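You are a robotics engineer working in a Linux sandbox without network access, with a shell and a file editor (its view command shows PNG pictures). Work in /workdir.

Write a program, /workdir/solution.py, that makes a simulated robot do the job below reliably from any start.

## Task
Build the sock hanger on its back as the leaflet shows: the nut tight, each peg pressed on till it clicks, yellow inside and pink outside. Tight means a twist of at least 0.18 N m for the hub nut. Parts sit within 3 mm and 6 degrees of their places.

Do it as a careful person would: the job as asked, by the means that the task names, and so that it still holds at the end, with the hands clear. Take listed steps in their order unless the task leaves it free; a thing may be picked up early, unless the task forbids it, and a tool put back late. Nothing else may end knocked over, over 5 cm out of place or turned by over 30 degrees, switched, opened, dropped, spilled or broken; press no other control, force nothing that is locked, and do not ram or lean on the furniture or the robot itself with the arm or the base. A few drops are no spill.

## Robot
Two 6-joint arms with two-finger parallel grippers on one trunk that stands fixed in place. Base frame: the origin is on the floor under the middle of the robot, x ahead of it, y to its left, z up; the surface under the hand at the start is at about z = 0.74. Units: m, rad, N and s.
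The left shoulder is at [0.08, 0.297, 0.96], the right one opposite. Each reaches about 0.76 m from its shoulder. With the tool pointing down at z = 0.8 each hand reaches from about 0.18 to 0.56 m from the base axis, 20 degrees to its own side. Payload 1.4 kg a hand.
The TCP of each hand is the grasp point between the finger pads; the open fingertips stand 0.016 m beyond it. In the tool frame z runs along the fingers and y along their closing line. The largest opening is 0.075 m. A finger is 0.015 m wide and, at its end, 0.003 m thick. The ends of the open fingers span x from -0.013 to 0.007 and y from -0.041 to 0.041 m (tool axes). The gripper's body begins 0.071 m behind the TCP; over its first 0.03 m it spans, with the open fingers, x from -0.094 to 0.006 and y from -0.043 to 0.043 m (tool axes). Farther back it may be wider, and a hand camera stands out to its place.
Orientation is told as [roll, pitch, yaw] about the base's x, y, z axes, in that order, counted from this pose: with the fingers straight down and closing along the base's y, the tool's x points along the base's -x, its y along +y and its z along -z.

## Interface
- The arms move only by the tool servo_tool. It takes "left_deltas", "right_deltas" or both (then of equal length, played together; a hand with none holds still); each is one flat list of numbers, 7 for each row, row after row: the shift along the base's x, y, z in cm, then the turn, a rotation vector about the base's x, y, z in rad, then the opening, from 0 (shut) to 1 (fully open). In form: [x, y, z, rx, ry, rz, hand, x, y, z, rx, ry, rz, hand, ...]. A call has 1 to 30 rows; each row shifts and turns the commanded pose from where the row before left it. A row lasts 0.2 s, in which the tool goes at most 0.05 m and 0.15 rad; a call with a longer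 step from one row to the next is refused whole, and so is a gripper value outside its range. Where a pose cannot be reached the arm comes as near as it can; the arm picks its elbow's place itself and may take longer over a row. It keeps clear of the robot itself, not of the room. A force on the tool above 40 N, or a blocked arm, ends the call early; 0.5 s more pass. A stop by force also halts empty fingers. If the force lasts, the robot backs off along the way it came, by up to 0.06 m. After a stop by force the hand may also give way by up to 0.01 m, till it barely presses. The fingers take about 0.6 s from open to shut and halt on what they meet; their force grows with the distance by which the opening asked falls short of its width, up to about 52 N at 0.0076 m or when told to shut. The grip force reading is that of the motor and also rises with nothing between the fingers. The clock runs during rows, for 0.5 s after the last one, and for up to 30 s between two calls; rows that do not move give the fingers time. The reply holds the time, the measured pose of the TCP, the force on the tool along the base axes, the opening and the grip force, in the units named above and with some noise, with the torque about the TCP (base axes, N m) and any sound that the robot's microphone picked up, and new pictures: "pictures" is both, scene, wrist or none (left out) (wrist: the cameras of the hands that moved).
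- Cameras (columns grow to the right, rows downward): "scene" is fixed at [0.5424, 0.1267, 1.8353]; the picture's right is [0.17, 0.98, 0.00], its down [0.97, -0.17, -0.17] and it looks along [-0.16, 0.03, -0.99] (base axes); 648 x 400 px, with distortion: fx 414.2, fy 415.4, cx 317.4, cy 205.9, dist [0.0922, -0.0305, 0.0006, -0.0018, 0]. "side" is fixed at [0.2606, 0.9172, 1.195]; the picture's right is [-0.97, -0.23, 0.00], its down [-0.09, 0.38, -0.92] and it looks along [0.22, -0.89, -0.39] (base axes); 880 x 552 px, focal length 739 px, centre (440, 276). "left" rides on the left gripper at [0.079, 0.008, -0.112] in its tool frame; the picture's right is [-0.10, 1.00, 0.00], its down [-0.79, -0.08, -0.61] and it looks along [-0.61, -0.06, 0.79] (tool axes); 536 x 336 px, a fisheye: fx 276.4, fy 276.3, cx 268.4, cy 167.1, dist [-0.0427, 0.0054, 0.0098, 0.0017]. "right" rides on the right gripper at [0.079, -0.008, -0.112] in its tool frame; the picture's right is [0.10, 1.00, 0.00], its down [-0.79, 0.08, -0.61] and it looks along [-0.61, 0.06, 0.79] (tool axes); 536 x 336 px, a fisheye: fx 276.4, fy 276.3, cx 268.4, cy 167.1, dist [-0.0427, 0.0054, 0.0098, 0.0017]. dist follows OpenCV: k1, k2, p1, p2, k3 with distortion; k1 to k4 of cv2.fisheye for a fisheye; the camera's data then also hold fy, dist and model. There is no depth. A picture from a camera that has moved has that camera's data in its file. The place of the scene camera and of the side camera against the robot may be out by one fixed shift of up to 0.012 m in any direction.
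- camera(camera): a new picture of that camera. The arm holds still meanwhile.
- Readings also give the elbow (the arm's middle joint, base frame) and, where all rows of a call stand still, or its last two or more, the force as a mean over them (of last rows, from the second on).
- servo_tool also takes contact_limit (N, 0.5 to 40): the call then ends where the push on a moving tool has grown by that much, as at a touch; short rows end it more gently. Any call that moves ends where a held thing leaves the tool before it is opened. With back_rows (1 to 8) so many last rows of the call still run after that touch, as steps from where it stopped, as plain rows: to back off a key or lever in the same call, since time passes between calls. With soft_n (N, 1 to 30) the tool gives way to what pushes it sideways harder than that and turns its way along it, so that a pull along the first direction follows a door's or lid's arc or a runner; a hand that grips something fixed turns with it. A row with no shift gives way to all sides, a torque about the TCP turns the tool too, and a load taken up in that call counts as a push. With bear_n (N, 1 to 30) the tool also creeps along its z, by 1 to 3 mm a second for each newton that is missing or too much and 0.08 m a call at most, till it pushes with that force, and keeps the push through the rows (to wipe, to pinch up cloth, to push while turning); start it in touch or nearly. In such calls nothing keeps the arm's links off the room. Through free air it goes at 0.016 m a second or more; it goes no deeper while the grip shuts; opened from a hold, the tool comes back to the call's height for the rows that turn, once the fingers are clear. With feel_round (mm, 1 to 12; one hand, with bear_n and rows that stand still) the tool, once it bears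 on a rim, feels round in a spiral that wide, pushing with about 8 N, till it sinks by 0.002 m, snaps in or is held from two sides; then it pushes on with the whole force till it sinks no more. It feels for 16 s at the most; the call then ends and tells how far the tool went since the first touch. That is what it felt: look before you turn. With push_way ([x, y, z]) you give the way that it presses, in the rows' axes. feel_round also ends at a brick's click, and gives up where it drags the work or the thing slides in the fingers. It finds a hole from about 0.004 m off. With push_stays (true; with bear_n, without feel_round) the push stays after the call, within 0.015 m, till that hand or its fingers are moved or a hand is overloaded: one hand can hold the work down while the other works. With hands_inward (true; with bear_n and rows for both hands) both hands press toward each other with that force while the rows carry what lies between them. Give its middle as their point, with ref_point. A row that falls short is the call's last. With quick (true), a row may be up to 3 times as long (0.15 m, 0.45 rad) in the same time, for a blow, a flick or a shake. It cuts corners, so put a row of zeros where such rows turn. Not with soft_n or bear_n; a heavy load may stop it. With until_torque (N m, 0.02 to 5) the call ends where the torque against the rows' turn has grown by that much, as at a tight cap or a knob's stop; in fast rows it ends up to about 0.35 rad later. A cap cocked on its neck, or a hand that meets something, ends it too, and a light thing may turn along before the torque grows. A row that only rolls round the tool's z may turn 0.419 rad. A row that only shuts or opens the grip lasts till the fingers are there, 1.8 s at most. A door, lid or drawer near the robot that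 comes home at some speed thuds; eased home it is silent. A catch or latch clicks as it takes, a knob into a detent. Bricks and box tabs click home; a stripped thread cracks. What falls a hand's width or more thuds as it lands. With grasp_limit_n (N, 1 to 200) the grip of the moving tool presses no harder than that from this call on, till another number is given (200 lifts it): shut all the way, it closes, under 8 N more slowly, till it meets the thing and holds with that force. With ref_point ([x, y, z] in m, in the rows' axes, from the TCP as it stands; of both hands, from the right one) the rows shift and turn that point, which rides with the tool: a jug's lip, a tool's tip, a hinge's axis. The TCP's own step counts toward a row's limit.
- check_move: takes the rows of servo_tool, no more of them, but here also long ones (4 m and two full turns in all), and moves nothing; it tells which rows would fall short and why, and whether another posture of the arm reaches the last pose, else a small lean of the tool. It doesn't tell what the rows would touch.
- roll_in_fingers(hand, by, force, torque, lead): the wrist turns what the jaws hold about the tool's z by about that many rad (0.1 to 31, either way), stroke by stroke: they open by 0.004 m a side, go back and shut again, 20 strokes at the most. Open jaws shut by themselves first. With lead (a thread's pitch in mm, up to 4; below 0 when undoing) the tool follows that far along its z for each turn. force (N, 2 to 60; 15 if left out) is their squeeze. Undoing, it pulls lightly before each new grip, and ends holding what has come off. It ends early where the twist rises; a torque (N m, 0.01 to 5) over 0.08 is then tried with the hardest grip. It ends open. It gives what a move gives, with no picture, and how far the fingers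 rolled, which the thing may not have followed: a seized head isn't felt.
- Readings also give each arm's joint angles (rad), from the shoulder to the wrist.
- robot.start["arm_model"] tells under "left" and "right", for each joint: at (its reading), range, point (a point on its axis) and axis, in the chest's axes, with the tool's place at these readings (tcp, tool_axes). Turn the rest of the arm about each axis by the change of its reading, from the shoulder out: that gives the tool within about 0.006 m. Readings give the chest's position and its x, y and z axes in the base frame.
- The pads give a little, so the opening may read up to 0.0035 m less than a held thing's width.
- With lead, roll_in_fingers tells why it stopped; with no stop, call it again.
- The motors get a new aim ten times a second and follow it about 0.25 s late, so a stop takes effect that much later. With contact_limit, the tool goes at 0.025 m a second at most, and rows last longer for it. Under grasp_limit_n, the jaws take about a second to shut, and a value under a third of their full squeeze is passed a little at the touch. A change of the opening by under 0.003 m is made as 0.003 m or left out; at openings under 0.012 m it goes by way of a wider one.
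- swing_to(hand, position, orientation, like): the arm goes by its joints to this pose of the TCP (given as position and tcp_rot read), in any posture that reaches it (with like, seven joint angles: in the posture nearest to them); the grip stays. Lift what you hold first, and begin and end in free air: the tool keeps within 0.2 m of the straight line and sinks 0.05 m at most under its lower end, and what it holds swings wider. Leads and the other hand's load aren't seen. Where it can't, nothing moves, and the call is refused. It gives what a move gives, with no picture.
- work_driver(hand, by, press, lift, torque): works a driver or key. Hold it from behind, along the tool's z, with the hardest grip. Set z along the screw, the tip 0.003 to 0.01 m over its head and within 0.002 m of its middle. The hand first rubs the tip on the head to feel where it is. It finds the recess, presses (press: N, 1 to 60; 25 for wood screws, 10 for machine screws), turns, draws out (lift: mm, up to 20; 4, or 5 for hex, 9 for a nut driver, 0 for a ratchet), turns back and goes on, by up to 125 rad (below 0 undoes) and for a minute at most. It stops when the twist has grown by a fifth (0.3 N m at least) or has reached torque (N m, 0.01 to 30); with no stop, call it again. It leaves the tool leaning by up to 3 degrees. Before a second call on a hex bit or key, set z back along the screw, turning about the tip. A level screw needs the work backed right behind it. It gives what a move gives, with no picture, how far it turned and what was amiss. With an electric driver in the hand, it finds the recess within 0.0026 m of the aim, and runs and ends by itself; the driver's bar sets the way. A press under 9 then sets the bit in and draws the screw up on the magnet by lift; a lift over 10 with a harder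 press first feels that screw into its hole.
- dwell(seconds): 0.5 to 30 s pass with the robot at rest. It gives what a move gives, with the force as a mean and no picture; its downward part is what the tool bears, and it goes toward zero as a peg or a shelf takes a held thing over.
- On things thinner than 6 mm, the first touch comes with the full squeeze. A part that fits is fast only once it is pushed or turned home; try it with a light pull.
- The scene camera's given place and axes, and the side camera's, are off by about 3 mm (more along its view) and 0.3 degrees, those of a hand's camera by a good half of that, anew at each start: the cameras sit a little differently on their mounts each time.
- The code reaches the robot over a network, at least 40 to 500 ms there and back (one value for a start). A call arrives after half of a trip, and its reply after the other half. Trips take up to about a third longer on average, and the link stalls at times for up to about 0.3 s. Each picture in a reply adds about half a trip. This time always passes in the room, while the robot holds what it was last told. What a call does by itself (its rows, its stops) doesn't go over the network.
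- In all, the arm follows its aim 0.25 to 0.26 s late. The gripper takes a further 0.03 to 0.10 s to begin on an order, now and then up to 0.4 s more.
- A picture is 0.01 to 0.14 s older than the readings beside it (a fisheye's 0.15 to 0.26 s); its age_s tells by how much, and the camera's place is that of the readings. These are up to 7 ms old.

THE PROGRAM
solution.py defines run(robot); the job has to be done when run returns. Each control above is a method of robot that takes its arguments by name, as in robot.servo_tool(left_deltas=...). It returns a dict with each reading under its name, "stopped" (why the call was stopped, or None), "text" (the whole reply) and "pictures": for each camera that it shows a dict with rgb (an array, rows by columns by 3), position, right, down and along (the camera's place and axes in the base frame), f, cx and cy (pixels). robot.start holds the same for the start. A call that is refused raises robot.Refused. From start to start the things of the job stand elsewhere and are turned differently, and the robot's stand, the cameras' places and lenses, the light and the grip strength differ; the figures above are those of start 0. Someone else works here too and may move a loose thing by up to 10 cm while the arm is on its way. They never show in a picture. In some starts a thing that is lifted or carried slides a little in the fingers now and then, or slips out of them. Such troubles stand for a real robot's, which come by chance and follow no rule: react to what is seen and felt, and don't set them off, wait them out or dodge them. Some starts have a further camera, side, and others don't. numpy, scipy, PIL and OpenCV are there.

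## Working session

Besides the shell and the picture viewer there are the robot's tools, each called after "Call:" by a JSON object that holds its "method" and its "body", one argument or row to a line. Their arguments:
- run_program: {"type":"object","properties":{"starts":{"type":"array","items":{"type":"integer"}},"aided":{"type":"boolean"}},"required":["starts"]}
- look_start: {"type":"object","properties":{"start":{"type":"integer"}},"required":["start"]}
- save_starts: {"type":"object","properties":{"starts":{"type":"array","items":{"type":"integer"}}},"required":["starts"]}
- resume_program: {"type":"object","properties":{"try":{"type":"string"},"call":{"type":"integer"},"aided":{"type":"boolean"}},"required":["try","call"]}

Start 0 reads:
t: 0.0
left_position: [0.3036, 0.2547, 0.9875]
left_tcp_rot: [0.002, -0.007, -0.002]
left_wrist_force: [0.0, -0.1, -0.6]
left_torque: [0.0, 0.03, -0.02]
left_width: 0.0751
left_gripper_force: 0.0
left_joint angles: [0.157, 0.066, 0.0, 1.728, 1.342, 1.573, 0.155]
left_elbow: [0.0972, 0.2941, 1.223]
right_position: [0.3029, -0.3845, 0.964]
right_tcp_rot: [0.0, 0.002, -0.004]
right_wrist_force: [0.1, 0.3, -0.4]
right_torque: [0.03, -0.01, 0.06]
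right_width: 0.0751
right_gripper_force: 0.1
right_joint angles: [-0.286, 0.106, 0.0, 1.777, 1.26, 1.573, -0.283]
right_elbow: [0.1061, -0.3141, 1.2231]
chest position: [-0.0002, 0.0, 0.9599]
chest axes: [[1.0, -0.0002, 0.0], [0.0002, 1.0, 0.0], [0.0, 0.0, 1.0]]
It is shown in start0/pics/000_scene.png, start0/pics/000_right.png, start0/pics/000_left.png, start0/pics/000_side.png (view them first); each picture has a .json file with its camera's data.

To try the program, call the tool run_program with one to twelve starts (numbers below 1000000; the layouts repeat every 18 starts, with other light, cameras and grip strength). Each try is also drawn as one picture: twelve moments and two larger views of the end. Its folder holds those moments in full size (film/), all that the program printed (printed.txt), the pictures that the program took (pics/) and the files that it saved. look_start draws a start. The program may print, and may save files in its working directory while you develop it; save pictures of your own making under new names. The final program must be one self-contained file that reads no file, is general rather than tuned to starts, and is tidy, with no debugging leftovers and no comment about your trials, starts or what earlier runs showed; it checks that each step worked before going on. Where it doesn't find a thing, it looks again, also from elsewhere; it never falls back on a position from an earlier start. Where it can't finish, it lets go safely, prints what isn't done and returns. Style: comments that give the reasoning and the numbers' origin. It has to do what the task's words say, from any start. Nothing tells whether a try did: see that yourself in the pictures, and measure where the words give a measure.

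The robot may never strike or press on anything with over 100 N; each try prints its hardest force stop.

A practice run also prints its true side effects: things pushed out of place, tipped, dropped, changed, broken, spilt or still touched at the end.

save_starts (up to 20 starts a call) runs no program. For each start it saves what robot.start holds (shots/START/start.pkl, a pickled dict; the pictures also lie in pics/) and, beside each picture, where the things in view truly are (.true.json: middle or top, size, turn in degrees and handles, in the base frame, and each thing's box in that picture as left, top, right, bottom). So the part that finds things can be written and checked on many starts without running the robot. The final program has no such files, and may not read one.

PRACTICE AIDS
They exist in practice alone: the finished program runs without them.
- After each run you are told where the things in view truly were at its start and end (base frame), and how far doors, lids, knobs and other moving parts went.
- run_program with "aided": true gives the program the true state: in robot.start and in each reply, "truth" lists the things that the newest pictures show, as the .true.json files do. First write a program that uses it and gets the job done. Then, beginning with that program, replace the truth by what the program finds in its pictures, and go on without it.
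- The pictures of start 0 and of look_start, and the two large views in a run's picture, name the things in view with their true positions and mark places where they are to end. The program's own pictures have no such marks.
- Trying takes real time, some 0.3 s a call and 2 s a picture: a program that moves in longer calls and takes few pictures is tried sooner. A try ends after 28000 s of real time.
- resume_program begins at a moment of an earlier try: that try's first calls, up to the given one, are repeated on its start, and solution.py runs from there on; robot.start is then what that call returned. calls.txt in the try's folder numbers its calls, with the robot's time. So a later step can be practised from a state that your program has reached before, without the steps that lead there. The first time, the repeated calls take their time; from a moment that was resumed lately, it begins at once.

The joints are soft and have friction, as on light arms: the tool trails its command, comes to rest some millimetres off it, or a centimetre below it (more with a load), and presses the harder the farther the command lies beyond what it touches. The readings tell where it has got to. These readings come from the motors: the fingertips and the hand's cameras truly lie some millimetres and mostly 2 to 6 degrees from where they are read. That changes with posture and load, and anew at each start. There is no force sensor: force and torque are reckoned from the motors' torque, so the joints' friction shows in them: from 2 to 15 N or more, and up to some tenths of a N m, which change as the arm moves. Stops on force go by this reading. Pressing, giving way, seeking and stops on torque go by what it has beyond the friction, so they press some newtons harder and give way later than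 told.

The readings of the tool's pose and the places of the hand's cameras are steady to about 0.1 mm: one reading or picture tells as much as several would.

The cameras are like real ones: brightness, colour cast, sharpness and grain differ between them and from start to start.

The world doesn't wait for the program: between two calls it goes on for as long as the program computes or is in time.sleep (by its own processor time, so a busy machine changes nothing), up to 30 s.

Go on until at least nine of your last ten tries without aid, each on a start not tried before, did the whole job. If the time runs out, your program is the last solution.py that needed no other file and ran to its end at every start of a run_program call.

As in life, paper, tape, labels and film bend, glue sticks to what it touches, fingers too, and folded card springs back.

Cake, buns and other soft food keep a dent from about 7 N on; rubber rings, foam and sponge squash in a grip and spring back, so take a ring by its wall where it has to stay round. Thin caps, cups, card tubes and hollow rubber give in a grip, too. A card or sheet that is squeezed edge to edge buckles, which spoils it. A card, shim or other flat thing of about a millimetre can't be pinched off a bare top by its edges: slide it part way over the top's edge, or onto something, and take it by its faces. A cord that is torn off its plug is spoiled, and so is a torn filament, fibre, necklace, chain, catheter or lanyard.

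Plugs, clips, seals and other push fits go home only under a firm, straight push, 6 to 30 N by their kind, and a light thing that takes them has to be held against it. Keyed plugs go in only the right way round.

```bash
cd /workdir; ls -laR . | head -50; for f in start0/pics/*.json; do echo $f; cat $f; echo; done; nproc; free -g
```

```text
.:
total 16
drwxr-xr-x  4 agent agent 4096 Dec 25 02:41 .
drwxr-xr-x 22 root  root  4096 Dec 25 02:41 ..
drwxr-xr-x  2 agent agent 4096 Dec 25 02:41 pics
drwxr-xr-x  3 agent agent 4096 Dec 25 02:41 start0

./pics:
total 8
drwxr-xr-x 2 agent agent 4096 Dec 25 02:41 .
drwxr-xr-x 4 agent agent 4096 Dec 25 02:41 ..

./start0:
total 12
drwxr-xr-x 3 agent agent 4096 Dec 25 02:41 .
drwxr-xr-x 4 agent agent 4096 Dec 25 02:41 ..
drwxr-xr-x 2 agent agent 4096 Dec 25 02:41 pics

./start0/pics:
total 1744
drwxr-xr-x 2 agent agent   4096 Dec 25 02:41 .
drwxr-xr-x 3 agent agent   4096 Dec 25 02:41 ..
-rw-r--r-- 1 agent agent    273 Jan  1  1970 000_left.json
-rw-r--r-- 1 agent agent 285487 Jan  1  1970 000_left.png
-rw-r--r-- 1 agent agent    271 Jan  1  1970 000_right.json
-rw-r--r-- 1 agent agent 322701 Jan  1  1970 000_right.png
-rw-r--r-- 1 agent agent    275 Jan  1  1970 000_scene.json
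-rw-r--r-- 1 agent agent 432184 Jan  1  1970 000_scene.png
-rw-r--r-- 1 agent agent    198 Jan  1  1970 000_side.json
-rw-r--r-- 1 agent agent 715375 Jan  1  1970 000_side.png
start0/pics/000_left.json
{"position": [0.2235, 0.2629, 1.099], "right": [0.0998, 0.995, 0.0027], "down": [0.7827, -0.0802, 0.6172], "along": [0.6143, -0.0595, -0.7868], "f": 276.4, "cx": 268.4, "cy": 167.1, "fy": 276.3, "dist": [-0.0427, 0.0054, 0.0098, 0.0017], "model": "fisheye", "age_s": 0.196}
start0/pics/000_right.json
{"position": [0.225, -0.3925, 1.0754], "right": [-0.0936, 0.9956, 0.0006], "down": [0.7889, 0.0738, 0.61], "along": [0.6073, 0.0575, -0.7924], "f": 276.4, "cx": 268.4, "cy": 167.1, "fy": 276.3, "dist": [-0.0427, 0.0054, 0.0098, 0.0017], "model": "fisheye", "age_s": 0.18}
start0/pics/000_scene.json
{"position": [0.5424, 0.1267, 1.8353], "right": [0.1723, 0.985, 0.0], "down": [0.9715, -0.1699, -0.1651], "along": [-0.1626, 0.0284, -0.9863], "f": 414.2, "cx": 317.4, "cy": 205.9, "fy": 415.4, "dist": [0.0922, -0.0305, 0.0006, -0.0018, 0], "model": "radial", "age_s": 0.022}
start0/pics/000_side.json
{"position": [0.2606, 0.9172, 1.195], "right": [-0.9722, -0.2341, 0.0], "down": [-0.0922, 0.3831, -0.9191], "along": [0.2151, -0.8935, -0.3941], "f": 738.8, "cx": 440.0, "cy": 276.0, "age_s": 0.032}
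2
               total        used        free      shared  buff/cache   available
Mem:               3           0           3           0           0           3
Swap:              0           0           0
```

View /workdir/start0/pics/000_scene.png

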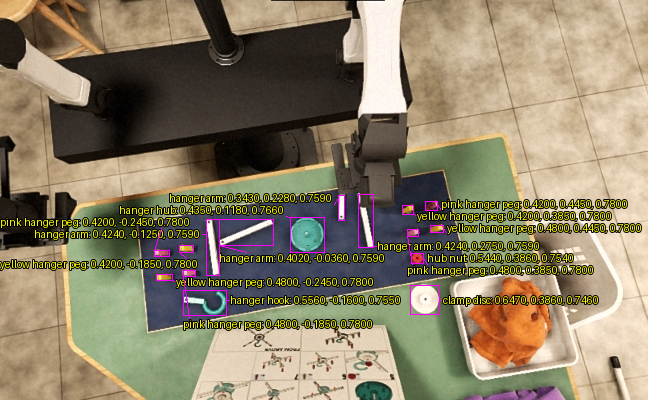

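View /workdir/start0/pics/000_right.png

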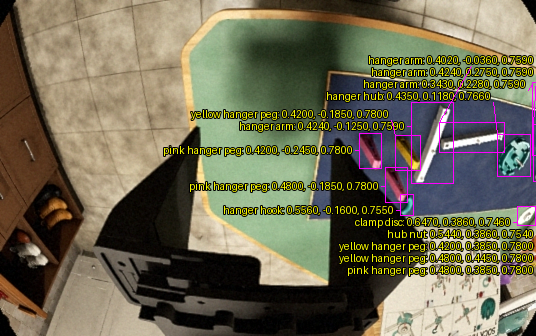

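View /workdir/start0/pics/000_left.png

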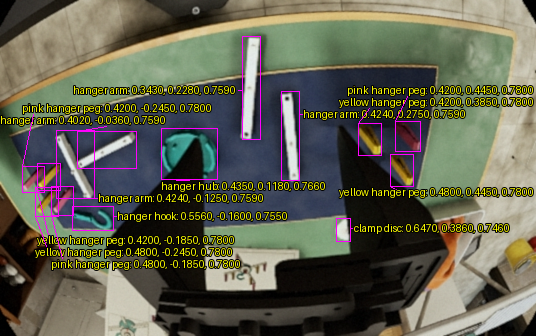

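View /workdir/start0/pics/000_side.png

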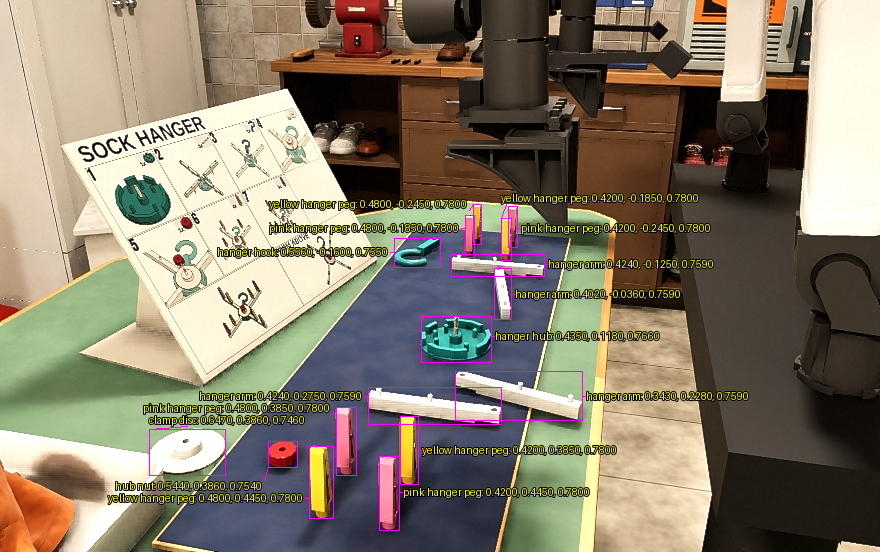

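Call:
{"method": "save_starts", "body": {
  "starts": [0,1,2,3,4,5,6,7,8,9,10,11,12,13,14,15,16,17]
}}

```text
shots/0: start.pkl, pics/000_scene.true.json, pics/000_right.true.json, pics/000_left.true.json, pics/000_side.true.json
shots/1: start.pkl, pics/000_scene.true.json, pics/000_right.true.json, pics/000_left.true.json, pics/000_side.true.json
shots/2: start.pkl, pics/000_scene.true.json, pics/000_right.true.json, pics/000_left.true.json, pics/000_side.true.json
shots/3: start.pkl, pics/000_scene.true.json, pics/000_right.true.json, pics/000_left.true.json, pics/000_side.true.json
shots/4: start.pkl, pics/000_scene.true.json, pics/000_right.true.json, pics/000_left.true.json, pics/000_side.true.json
shots/5: start.pkl, pics/000_scene.true.json, pics/000_right.true.json, pics/000_left.true.json, pics/000_side.true.json
shots/6: start.pkl, pics/000_scene.true.json, pics/000_right.true.json, pics/000_left.true.json, pics/000_side.true.json
shots/7: start.pkl, pics/000_scene.true.json, pics/000_right.true.json, pics/000_left.true.json, pics/000_side.true.json
shots/8: start.pkl, pics/000_scene.true.json, pics/000_right.true.json, pics/000_left.true.json, pics/000_side.true.json
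shots/9: start.pkl, pics/000_scene.true.json, pics/000_right.true.json, pics/000_left.true.json, pics/000_side.true.json
shots/10: start.pkl, pics/000_scene.true.json, pics/000_right.true.json, pics/000_left.true.json, pics/000_side.true.json
shots/11: start.pkl, pics/000_scene.true.json, pics/000_right.true.json, pics/000_left.true.json, pics/000_side.true.json
shots/12: start.pkl, pics/000_scene.true.json, pics/000_right.true.json, pics/000_left.true.json, pics/000_side.true.json
shots/13: start.pkl, pics/000_scene.true.json, pics/000_right.true.json, pics/000_left.true.json, pics/000_side.true.json
shots/14: start.pkl, pics/000_scene.true.json, pics/000_right.true.json, pics/000_left.true.json, pics/000_side.true.json
shots/15: start.pkl, pics/000_scene.true.json, pics/000_right.true.json, pics/000_left.true.json, pics/000_side.true.json
shots/16: start.pkl, pics/000_scene.true.json, pics/000_right.true.json, pics/000_left.true.json, pics/000_side.true.json
shots/17: start.pkl, pics/000_scene.true.json, pics/000_right.true.json, pics/000_left.true.json, pics/000_side.true.json
```

Call:
{"method": "look_start", "body": {
  "start": 1
}}

```text
t: 0.0
left_position: [0.2739, 0.4416, 1.009]
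left_tcp_rot: [0.009, -0.002, 0.005]
left_wrist_force: [0.7, 0.4, 0.8]
left_torque: [0.05, 0.02, 0.02]
left_width: 0.0749
left_gripper_force: 0.1
left_joint angles: [-0.499, 0.084, 0.0, 1.623, 1.429, 1.58, -0.494]
left_elbow: [0.0971, 0.32, 1.2229]
right_position: [0.2906, -0.1633, 0.9948]
right_tcp_rot: [0.002, 0.002, 0.002]
right_wrist_force: [-0.1, -0.2, -0.3]
right_torque: [0.02, 0.01, -0.02]
right_width: 0.0749
right_gripper_force: 0.0
right_joint angles: [0.459, 0.133, 0.0, 1.625, 1.384, 1.567, 0.457]
right_elbow: [0.109, -0.276, 1.222]
chest position: [-0.0001, -0.0, 0.96]
chest axes: [[1.0, -0.0002, 0.0], [0.0002, 1.0, 0.0], [0.0, 0.0, 1.0]]
pictures: runs/002_start1/pics/000_scene.png, runs/002_start1/pics/000_right.png, runs/002_start1/pics/000_left.png, runs/002_start1/pics/000_side.png
```

```bash
cd /workdir; ls shots/0 shots/0/pics; python3 -c "
import json
d=json.load(open('shots/0/pics/000_scene.true.json'))
print(type(d))
for x in (d if isinstance(d,list) else d.items()): print(x)
import pickle
s=pickle.load(open('shots/0/start.pkl','rb'))
for k,v in s.items():
    if k!='pictures': print(k, v)
    else:
        for c,p in v.items(): print(c,{a:(b if a!='rgb' else b.shape) for a,b in p.items()})
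"; python3 --version; pip list 2>/dev/null
```

```text
shots/0:
pics
start.pkl

shots/0/pics:
000_left.json
000_left.png
000_left.true.json
000_right.json
000_right.png
000_right.true.json
000_scene.json
000_scene.png
000_scene.true.json
000_side.json
000_side.png
000_side.true.json
<class 'dict'>
('time_s', 0.0)
('things', [{'name': 'hanger hub', 'centre': [0.435, 0.118, 0.766], 'size': [0.088, 0.086, 0.039], 'yaw': -95.0, 'tilt': 0, 'foot_top_z': [0.747, 0.786], 'box': [290, 217, 324, 252]}, {'name': 'hanger arm', 'centre': [0.343, 0.228, 0.759], 'size': [0.142, 0.013, 0.024], 'yaw': 167.0, 'tilt': 0, 'foot_top_z': [0.747, 0.771], 'box': [338, 195, 344, 220]}, {'name': 'hanger arm', 'centre': [0.424, 0.275, 0.759], 'size': [0.142, 0.013, 0.024], 'yaw': 0.0, 'tilt': 0, 'foot_top_z': [0.747, 0.771], 'box': [358, 194, 373, 247]}, {'name': 'hanger arm', 'centre': [0.402, -0.036, 0.759], 'size': [0.142, 0.013, 0.024], 'yaw': 103.0, 'tilt': 0, 'foot_top_z': [0.747, 0.771], 'box': [219, 219, 273, 245]}, {'name': 'hanger arm', 'centre': [0.424, -0.125, 0.759], 'size': [0.142, 0.013, 0.024], 'yaw': 0.0, 'tilt': 0, 'foot_top_z': [0.747, 0.771], 'box': [206, 219, 219, 275]}, {'name': 'hanger hook', 'centre': [0.556, -0.16, 0.755], 'size': [0.102, 0.059, 0.016], 'yaw': 73.0, 'tilt': 0, 'foot_top_z': [0.747, 0.763], 'box': [183, 290, 226, 315]}, {'name': 'clamp disc', 'centre': [0.647, 0.386, 0.746], 'size': [0.072, 0.072, 0.013], 'yaw': -11.0, 'tilt': 0, 'foot_top_z': [0.74, 0.753], 'box': [410, 285, 439, 314]}, {'name': 'hub nut', 'centre': [0.544, 0.386, 0.754], 'size': [0.026, 0.026, 0.014], 'yaw': -84.0, 'tilt': 0, 'foot_top_z': [0.747, 0.761], 'box': [411, 253, 423, 263]}, {'name': 'yellow hanger peg', 'centre': [0.42, 0.385, 0.78], 'size': [0.019, 0.012, 0.067], 'yaw': -90.0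, 'tilt': 0, 'foot_top_z': [0.747, 0.814], 'box': [402, 205, 413, 214]}, {'name': 'yellow hanger peg', 'centre': [0.48, 0.445, 0.78], 'size': [0.019, 0.012, 0.067], 'yaw': -90.0, 'tilt': 0, 'foot_top_z': [0.747, 0.814], 'box': [430, 225, 443, 232]}, {'name': 'yellow hanger peg', 'centre': [0.42, -0.185, 0.78], 'size': [0.019, 0.012, 0.067], 'yaw': -90.0, 'tilt': 0, 'foot_top_z': [0.747, 0.814], 'box': [179, 245, 193, 252]}, {'name': 'yellow hanger peg', 'centre': [0.48, -0.245, 0.78], 'size': [0.019, 0.012, 0.067], 'yaw': -90.0, 'tilt': 0, 'foot_top_z': [0.747, 0.814], 'box': [156, 274, 172, 280]}, {'name': 'pink hanger peg', 'centre': [0.48, 0.385, 0.78], 'size': [0.019, 0.012, 0.067], 'yaw': -90.0, 'tilt': 0, 'foot_top_z': [0.747, 0.814], 'box': [407, 229, 418, 236]}, {'name': 'pink hanger peg', 'centre': [0.42, 0.445, 0.78], 'size': [0.019, 0.012, 0.067], 'yaw': -90.0, 'tilt': 0, 'foot_top_z': [0.747, 0.814], 'box': [425, 201, 437, 210]}, {'name': 'pink hanger peg', 'centre': [0.48, -0.185, 0.78], 'size': [0.019, 0.012, 0.067], 'yaw': -90.0, 'tilt': 0, 'foot_top_z': [0.747, 0.814], 'box': [183, 270, 195, 276]}, {'name': 'pink hanger peg', 'centre': [0.42, -0.245, 0.78], 'size': [0.019, 0.012, 0.067], 'yaw': -90.0, 'tilt': 0, 'foot_top_z': [0.747, 0.814], 'box': [154, 250, 169, 256]}])
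stopped None
text t: 0.0
left_position: [0.3036, 0.2547, 0.9875]
left_tcp_rot: [0.002, -0.007, -0.002]
left_wrist_force: [0.0, -0.1, -0.6]
left_torque: [0.0, 0.03, -0.02]
left_width: 0.0751
left_gripper_force: 0.0
left_joint angles: [0.157, 0.066, 0.0, 1.728, 1.342, 1.573, 0.155]
left_elbow: [0.0972, 0.2941, 1.223]
right_position: [0.3029, -0.3845, 0.964]
right_tcp_rot: [0.0, 0.002, -0.004]
right_wrist_force: [0.1, 0.3, -0.4]
right_torque: [0.03, -0.01, 0.06]
right_width: 0.0751
right_gripper_force: 0.1
right_joint angles: [-0.286, 0.106, 0.0, 1.777, 1.26, 1.573, -0.283]
right_elbow: [0.1061, -0.3141, 1.2231]
chest position: [-0.0002, 0.0, 0.9599]
chest axes: [[1.0, -0.0002, 0.0], [0.0002, 1.0, 0.0], [0.0, 0.0, 1.0]]
t 0.0
left_position [0.3036, 0.2547, 0.9875]
left_tcp_rot [0.002, -0.007, -0.002]
left_wrist_force [0.0, -0.1, -0.6]
left_torque [0.0, 0.03, -0.02]
left_width 0.0751
left_gripper_force 0.0
left_joint angles [0.157, 0.066, 0.0, 1.728, 1.342, 1.573, 0.155]
left_elbow [0.0972, 0.2941, 1.223]
right_position [0.3029, -0.3845, 0.964]
right_tcp_rot [0.0, 0.002, -0.004]
right_wrist_force [0.1, 0.3, -0.4]
right_torque [0.03, -0.01, 0.06]
right_width 0.0751
right_gripper_force 0.1
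right_joint angles [-0.286, 0.106, 0.0, 1.777, 1.26, 1.573, -0.283]
right_elbow [0.1061, -0.3141, 1.2231]
chest position [-0.0002, 0.0, 0.9599]
chest axes [[1.0, -0.0002, 0.0], [0.0002, 1.0, 0.0], [0.0, 0.0, 1.0]]
scene {'position': array([0.5424, 0.1267, 1.8353]), 'right': array([0.1723, 0.985 , 0.    ]), 'down': array([ 0.9715, -0.1699, -0.1651]), 'along': array([-0.1626,  0.0284, -0.9863]), 'f': 414.2, 'cx': 317.4, 'cy': 205.9, 'fy': 415.4, 'dist': array([ 0.0922, -0.0305,  0.0006, -0.0018,  0.    ]), 'model': 'radial', 'age_s': 0.022, 'rgb': (400, 648, 3)}
right {'position': array([ 0.225 , -0.3925,  1.0754]), 'right': array([-9.360e-02,  9.956e-01,  6.000e-04]), 'down': array([0.7889, 0.0738, 0.61  ]), 'along': array([ 0.6073,  0.0575, -0.7924]), 'f': 276.4, 'cx': 268.4, 'cy': 167.1, 'fy': 276.3, 'dist': array([-0.0427,  0.0054,  0.0098,  0.0017]), 'model': 'fisheye', 'age_s': 0.18, 'rgb': (336, 536, 3)}
left {'position': array([0.2235, 0.2629, 1.099 ]), 'right': array([0.0998, 0.995 , 0.0027]), 'down': array([ 0.7827, -0.0802,  0.6172]), 'along': array([ 0.6143, -0.0595, -0.7868]), 'f': 276.4, 'cx': 268.4, 'cy': 167.1, 'fy': 276.3, 'dist': array([-0.0427,  0.0054,  0.0098,  0.0017]), 'model': 'fisheye', 'age_s': 0.196, 'rgb': (336, 536, 3)}
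side {'position': array([0.2606, 0.9172, 1.195 ]), 'right': array([-0.9722, -0.2341,  0.    ]), 'down': array([-0.0922,  0.3831, -0.9191]), 'along': array([ 0.2151, -0.8935, -0.3941]), 'f': 738.8, 'cx': 440.0, 'cy': 276.0, 'age_s': 0.032, 'rgb': (552, 880, 3)}
arm_model {'left': {'at': [0.15725, 0.06562, 0.0, 1.72718, 1.34129, 1.57307, 0.15586], 'range': [[-2.58309, 3.01942], [-1.53589, 2.05949], [0.0, 0.0], [0.03491, 3.05433], [-1.53589, 1.53589], [0.03491, 3.10669], [-2.05949, 2.05949]], 'point': [[0.06, 0.3, -0.0409], [0.0797, 0.2968, 0.0], [0.0797, 0.2968, 0.0], [0.0969, 0.2941, 0.2634], [0.3459, 0.2546, 0.268], [0.3855, 0.2484, 0.1943], [0.3468, 0.2546, 0.1587]], 'axis': [[0.0, 0.0, -1.0], [0.1567, 0.9877, 0.0], [0.0, 0.0, 0.0], [0.1567, 0.9877, 0.0], [0.1567, 0.9877, 0.0], [0.9876, -0.1567, 0.0075], [-0.0078, -0.001, 1.0]], 'slides': [False, False, False, False, False, False, False], 'tcp': [0.3038, 0.2548, 0.0274], 'tool_axes': [[-1.0, 0.0014, -0.0078], [0.0014, 1.0, 0.001], [0.0078, 0.001, -1.0]]}, 'right': {'at': [-0.28588, 0.10629, 0.0, 1.77727, 1.2596, 1.57184, -0.28292], 'range': [[-2.58309, 3.01942], [-1.53589, 2.05949], [0.0, 0.0], [0.03491, 3.05433], [-1.53589, 1.53589], [0.03491, 3.10669], [-2.05949, 2.05949]], 'point': [[0.06, -0.3, -0.0409], [0.0792, -0.3056, 0.0], [0.0792, -0.3056, 0.0], [0.1061, -0.3135, 0.2625], [0.3474, -0.3845, 0.2442], [0.3852, -0.3956, 0.1702], [0.3472, -0.3845, 0.1349]], 'axis': [[0.0, 0.0, 1.0], [0.282, 0.9594, 0.0], [0.0, 0.0, 0.0], [0.282, 0.9594, 0.0], [0.282, 0.9594, 0.0], [-0.9594, 0.282, 0.0015], [-0.0017, -0.0006, -1.0]], 'slides': [False, False, False, False, False, False, False], 'tcp': [0.303, -0.3844, 0.004], 'tool_axes': [[-1.0, 0.003, 0.0017], [0.003, 1.0, -0.0006], [-0.0017, -0.0006, -1.0]]}}
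Python 3.13.15
```

View /workdir/runs/002_start1/pics/000_scene.png

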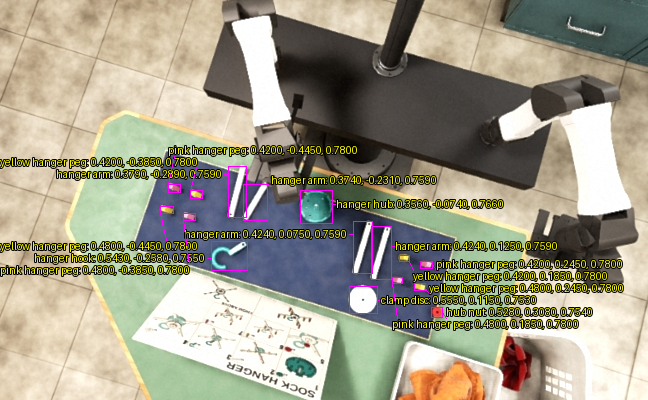

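View /workdir/runs/002_start1/pics/000_side.png

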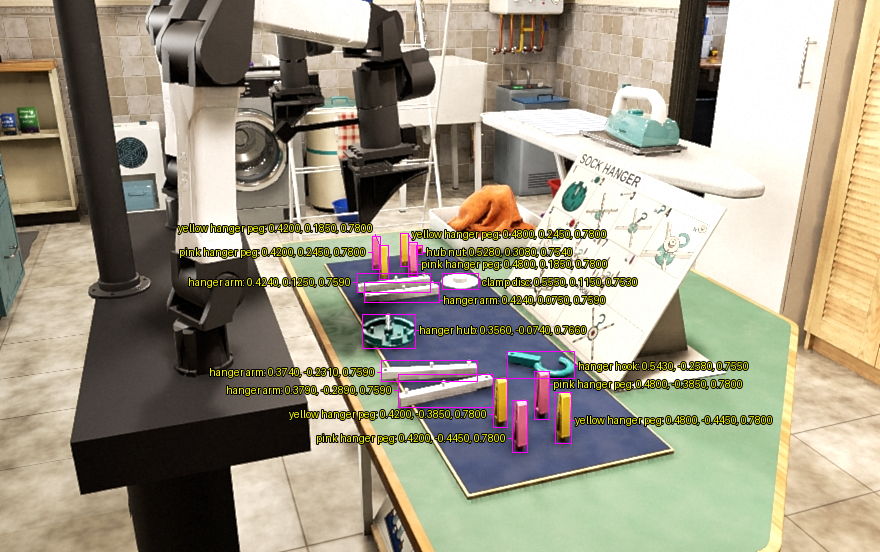

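```bash
cd /workdir; mkdir -p v; python3 -c "
from PIL import Image
im=Image.open('shots/0/pics/000_side.png')
im.crop((50,80,400,400)).resize((1400,1280),Image.LANCZOS).save('v/a.png')
im.crop((130,190,620,552)).resize((1470,1086),Image.LANCZOS).save('v/b.png')
ims=[Image.open(f'shots/{i}/pics/000_scene.png') for i in range(18)]
for k in range(2):
    W=Image.new('RGB',(648*3,400*3))
    for i in range(9): W.paste(ims[k*9+i],((i%3)*648,(i//3)*400))
    W.save(f'v/scenes{k}.png')
"; python3 -c "import numpy, scipy, cv2; print(numpy.__version__, scipy.__version__, cv2.__version__)"; python3 -c "import matplotlib" ; python3 -c "import sklearn"; python3 -c "import torch"; python3 -c "import mujoco"
```

```text
2.3.5 1.16.1 4.12.0Traceback (most recent call last):
  File "<string>", line 1, in <module>
    import matplotlib
ModuleNotFoundError: No module named 'matplotlib'
Traceback (most recent call last):
  File "<string>", line 1, in <module>
    import sklearn
ModuleNotFoundError: No module named 'sklearn'
Traceback (most recent call last):
  File "<string>", line 1, in <module>
    import torch
ModuleNotFoundError: No module named 'torch'
```

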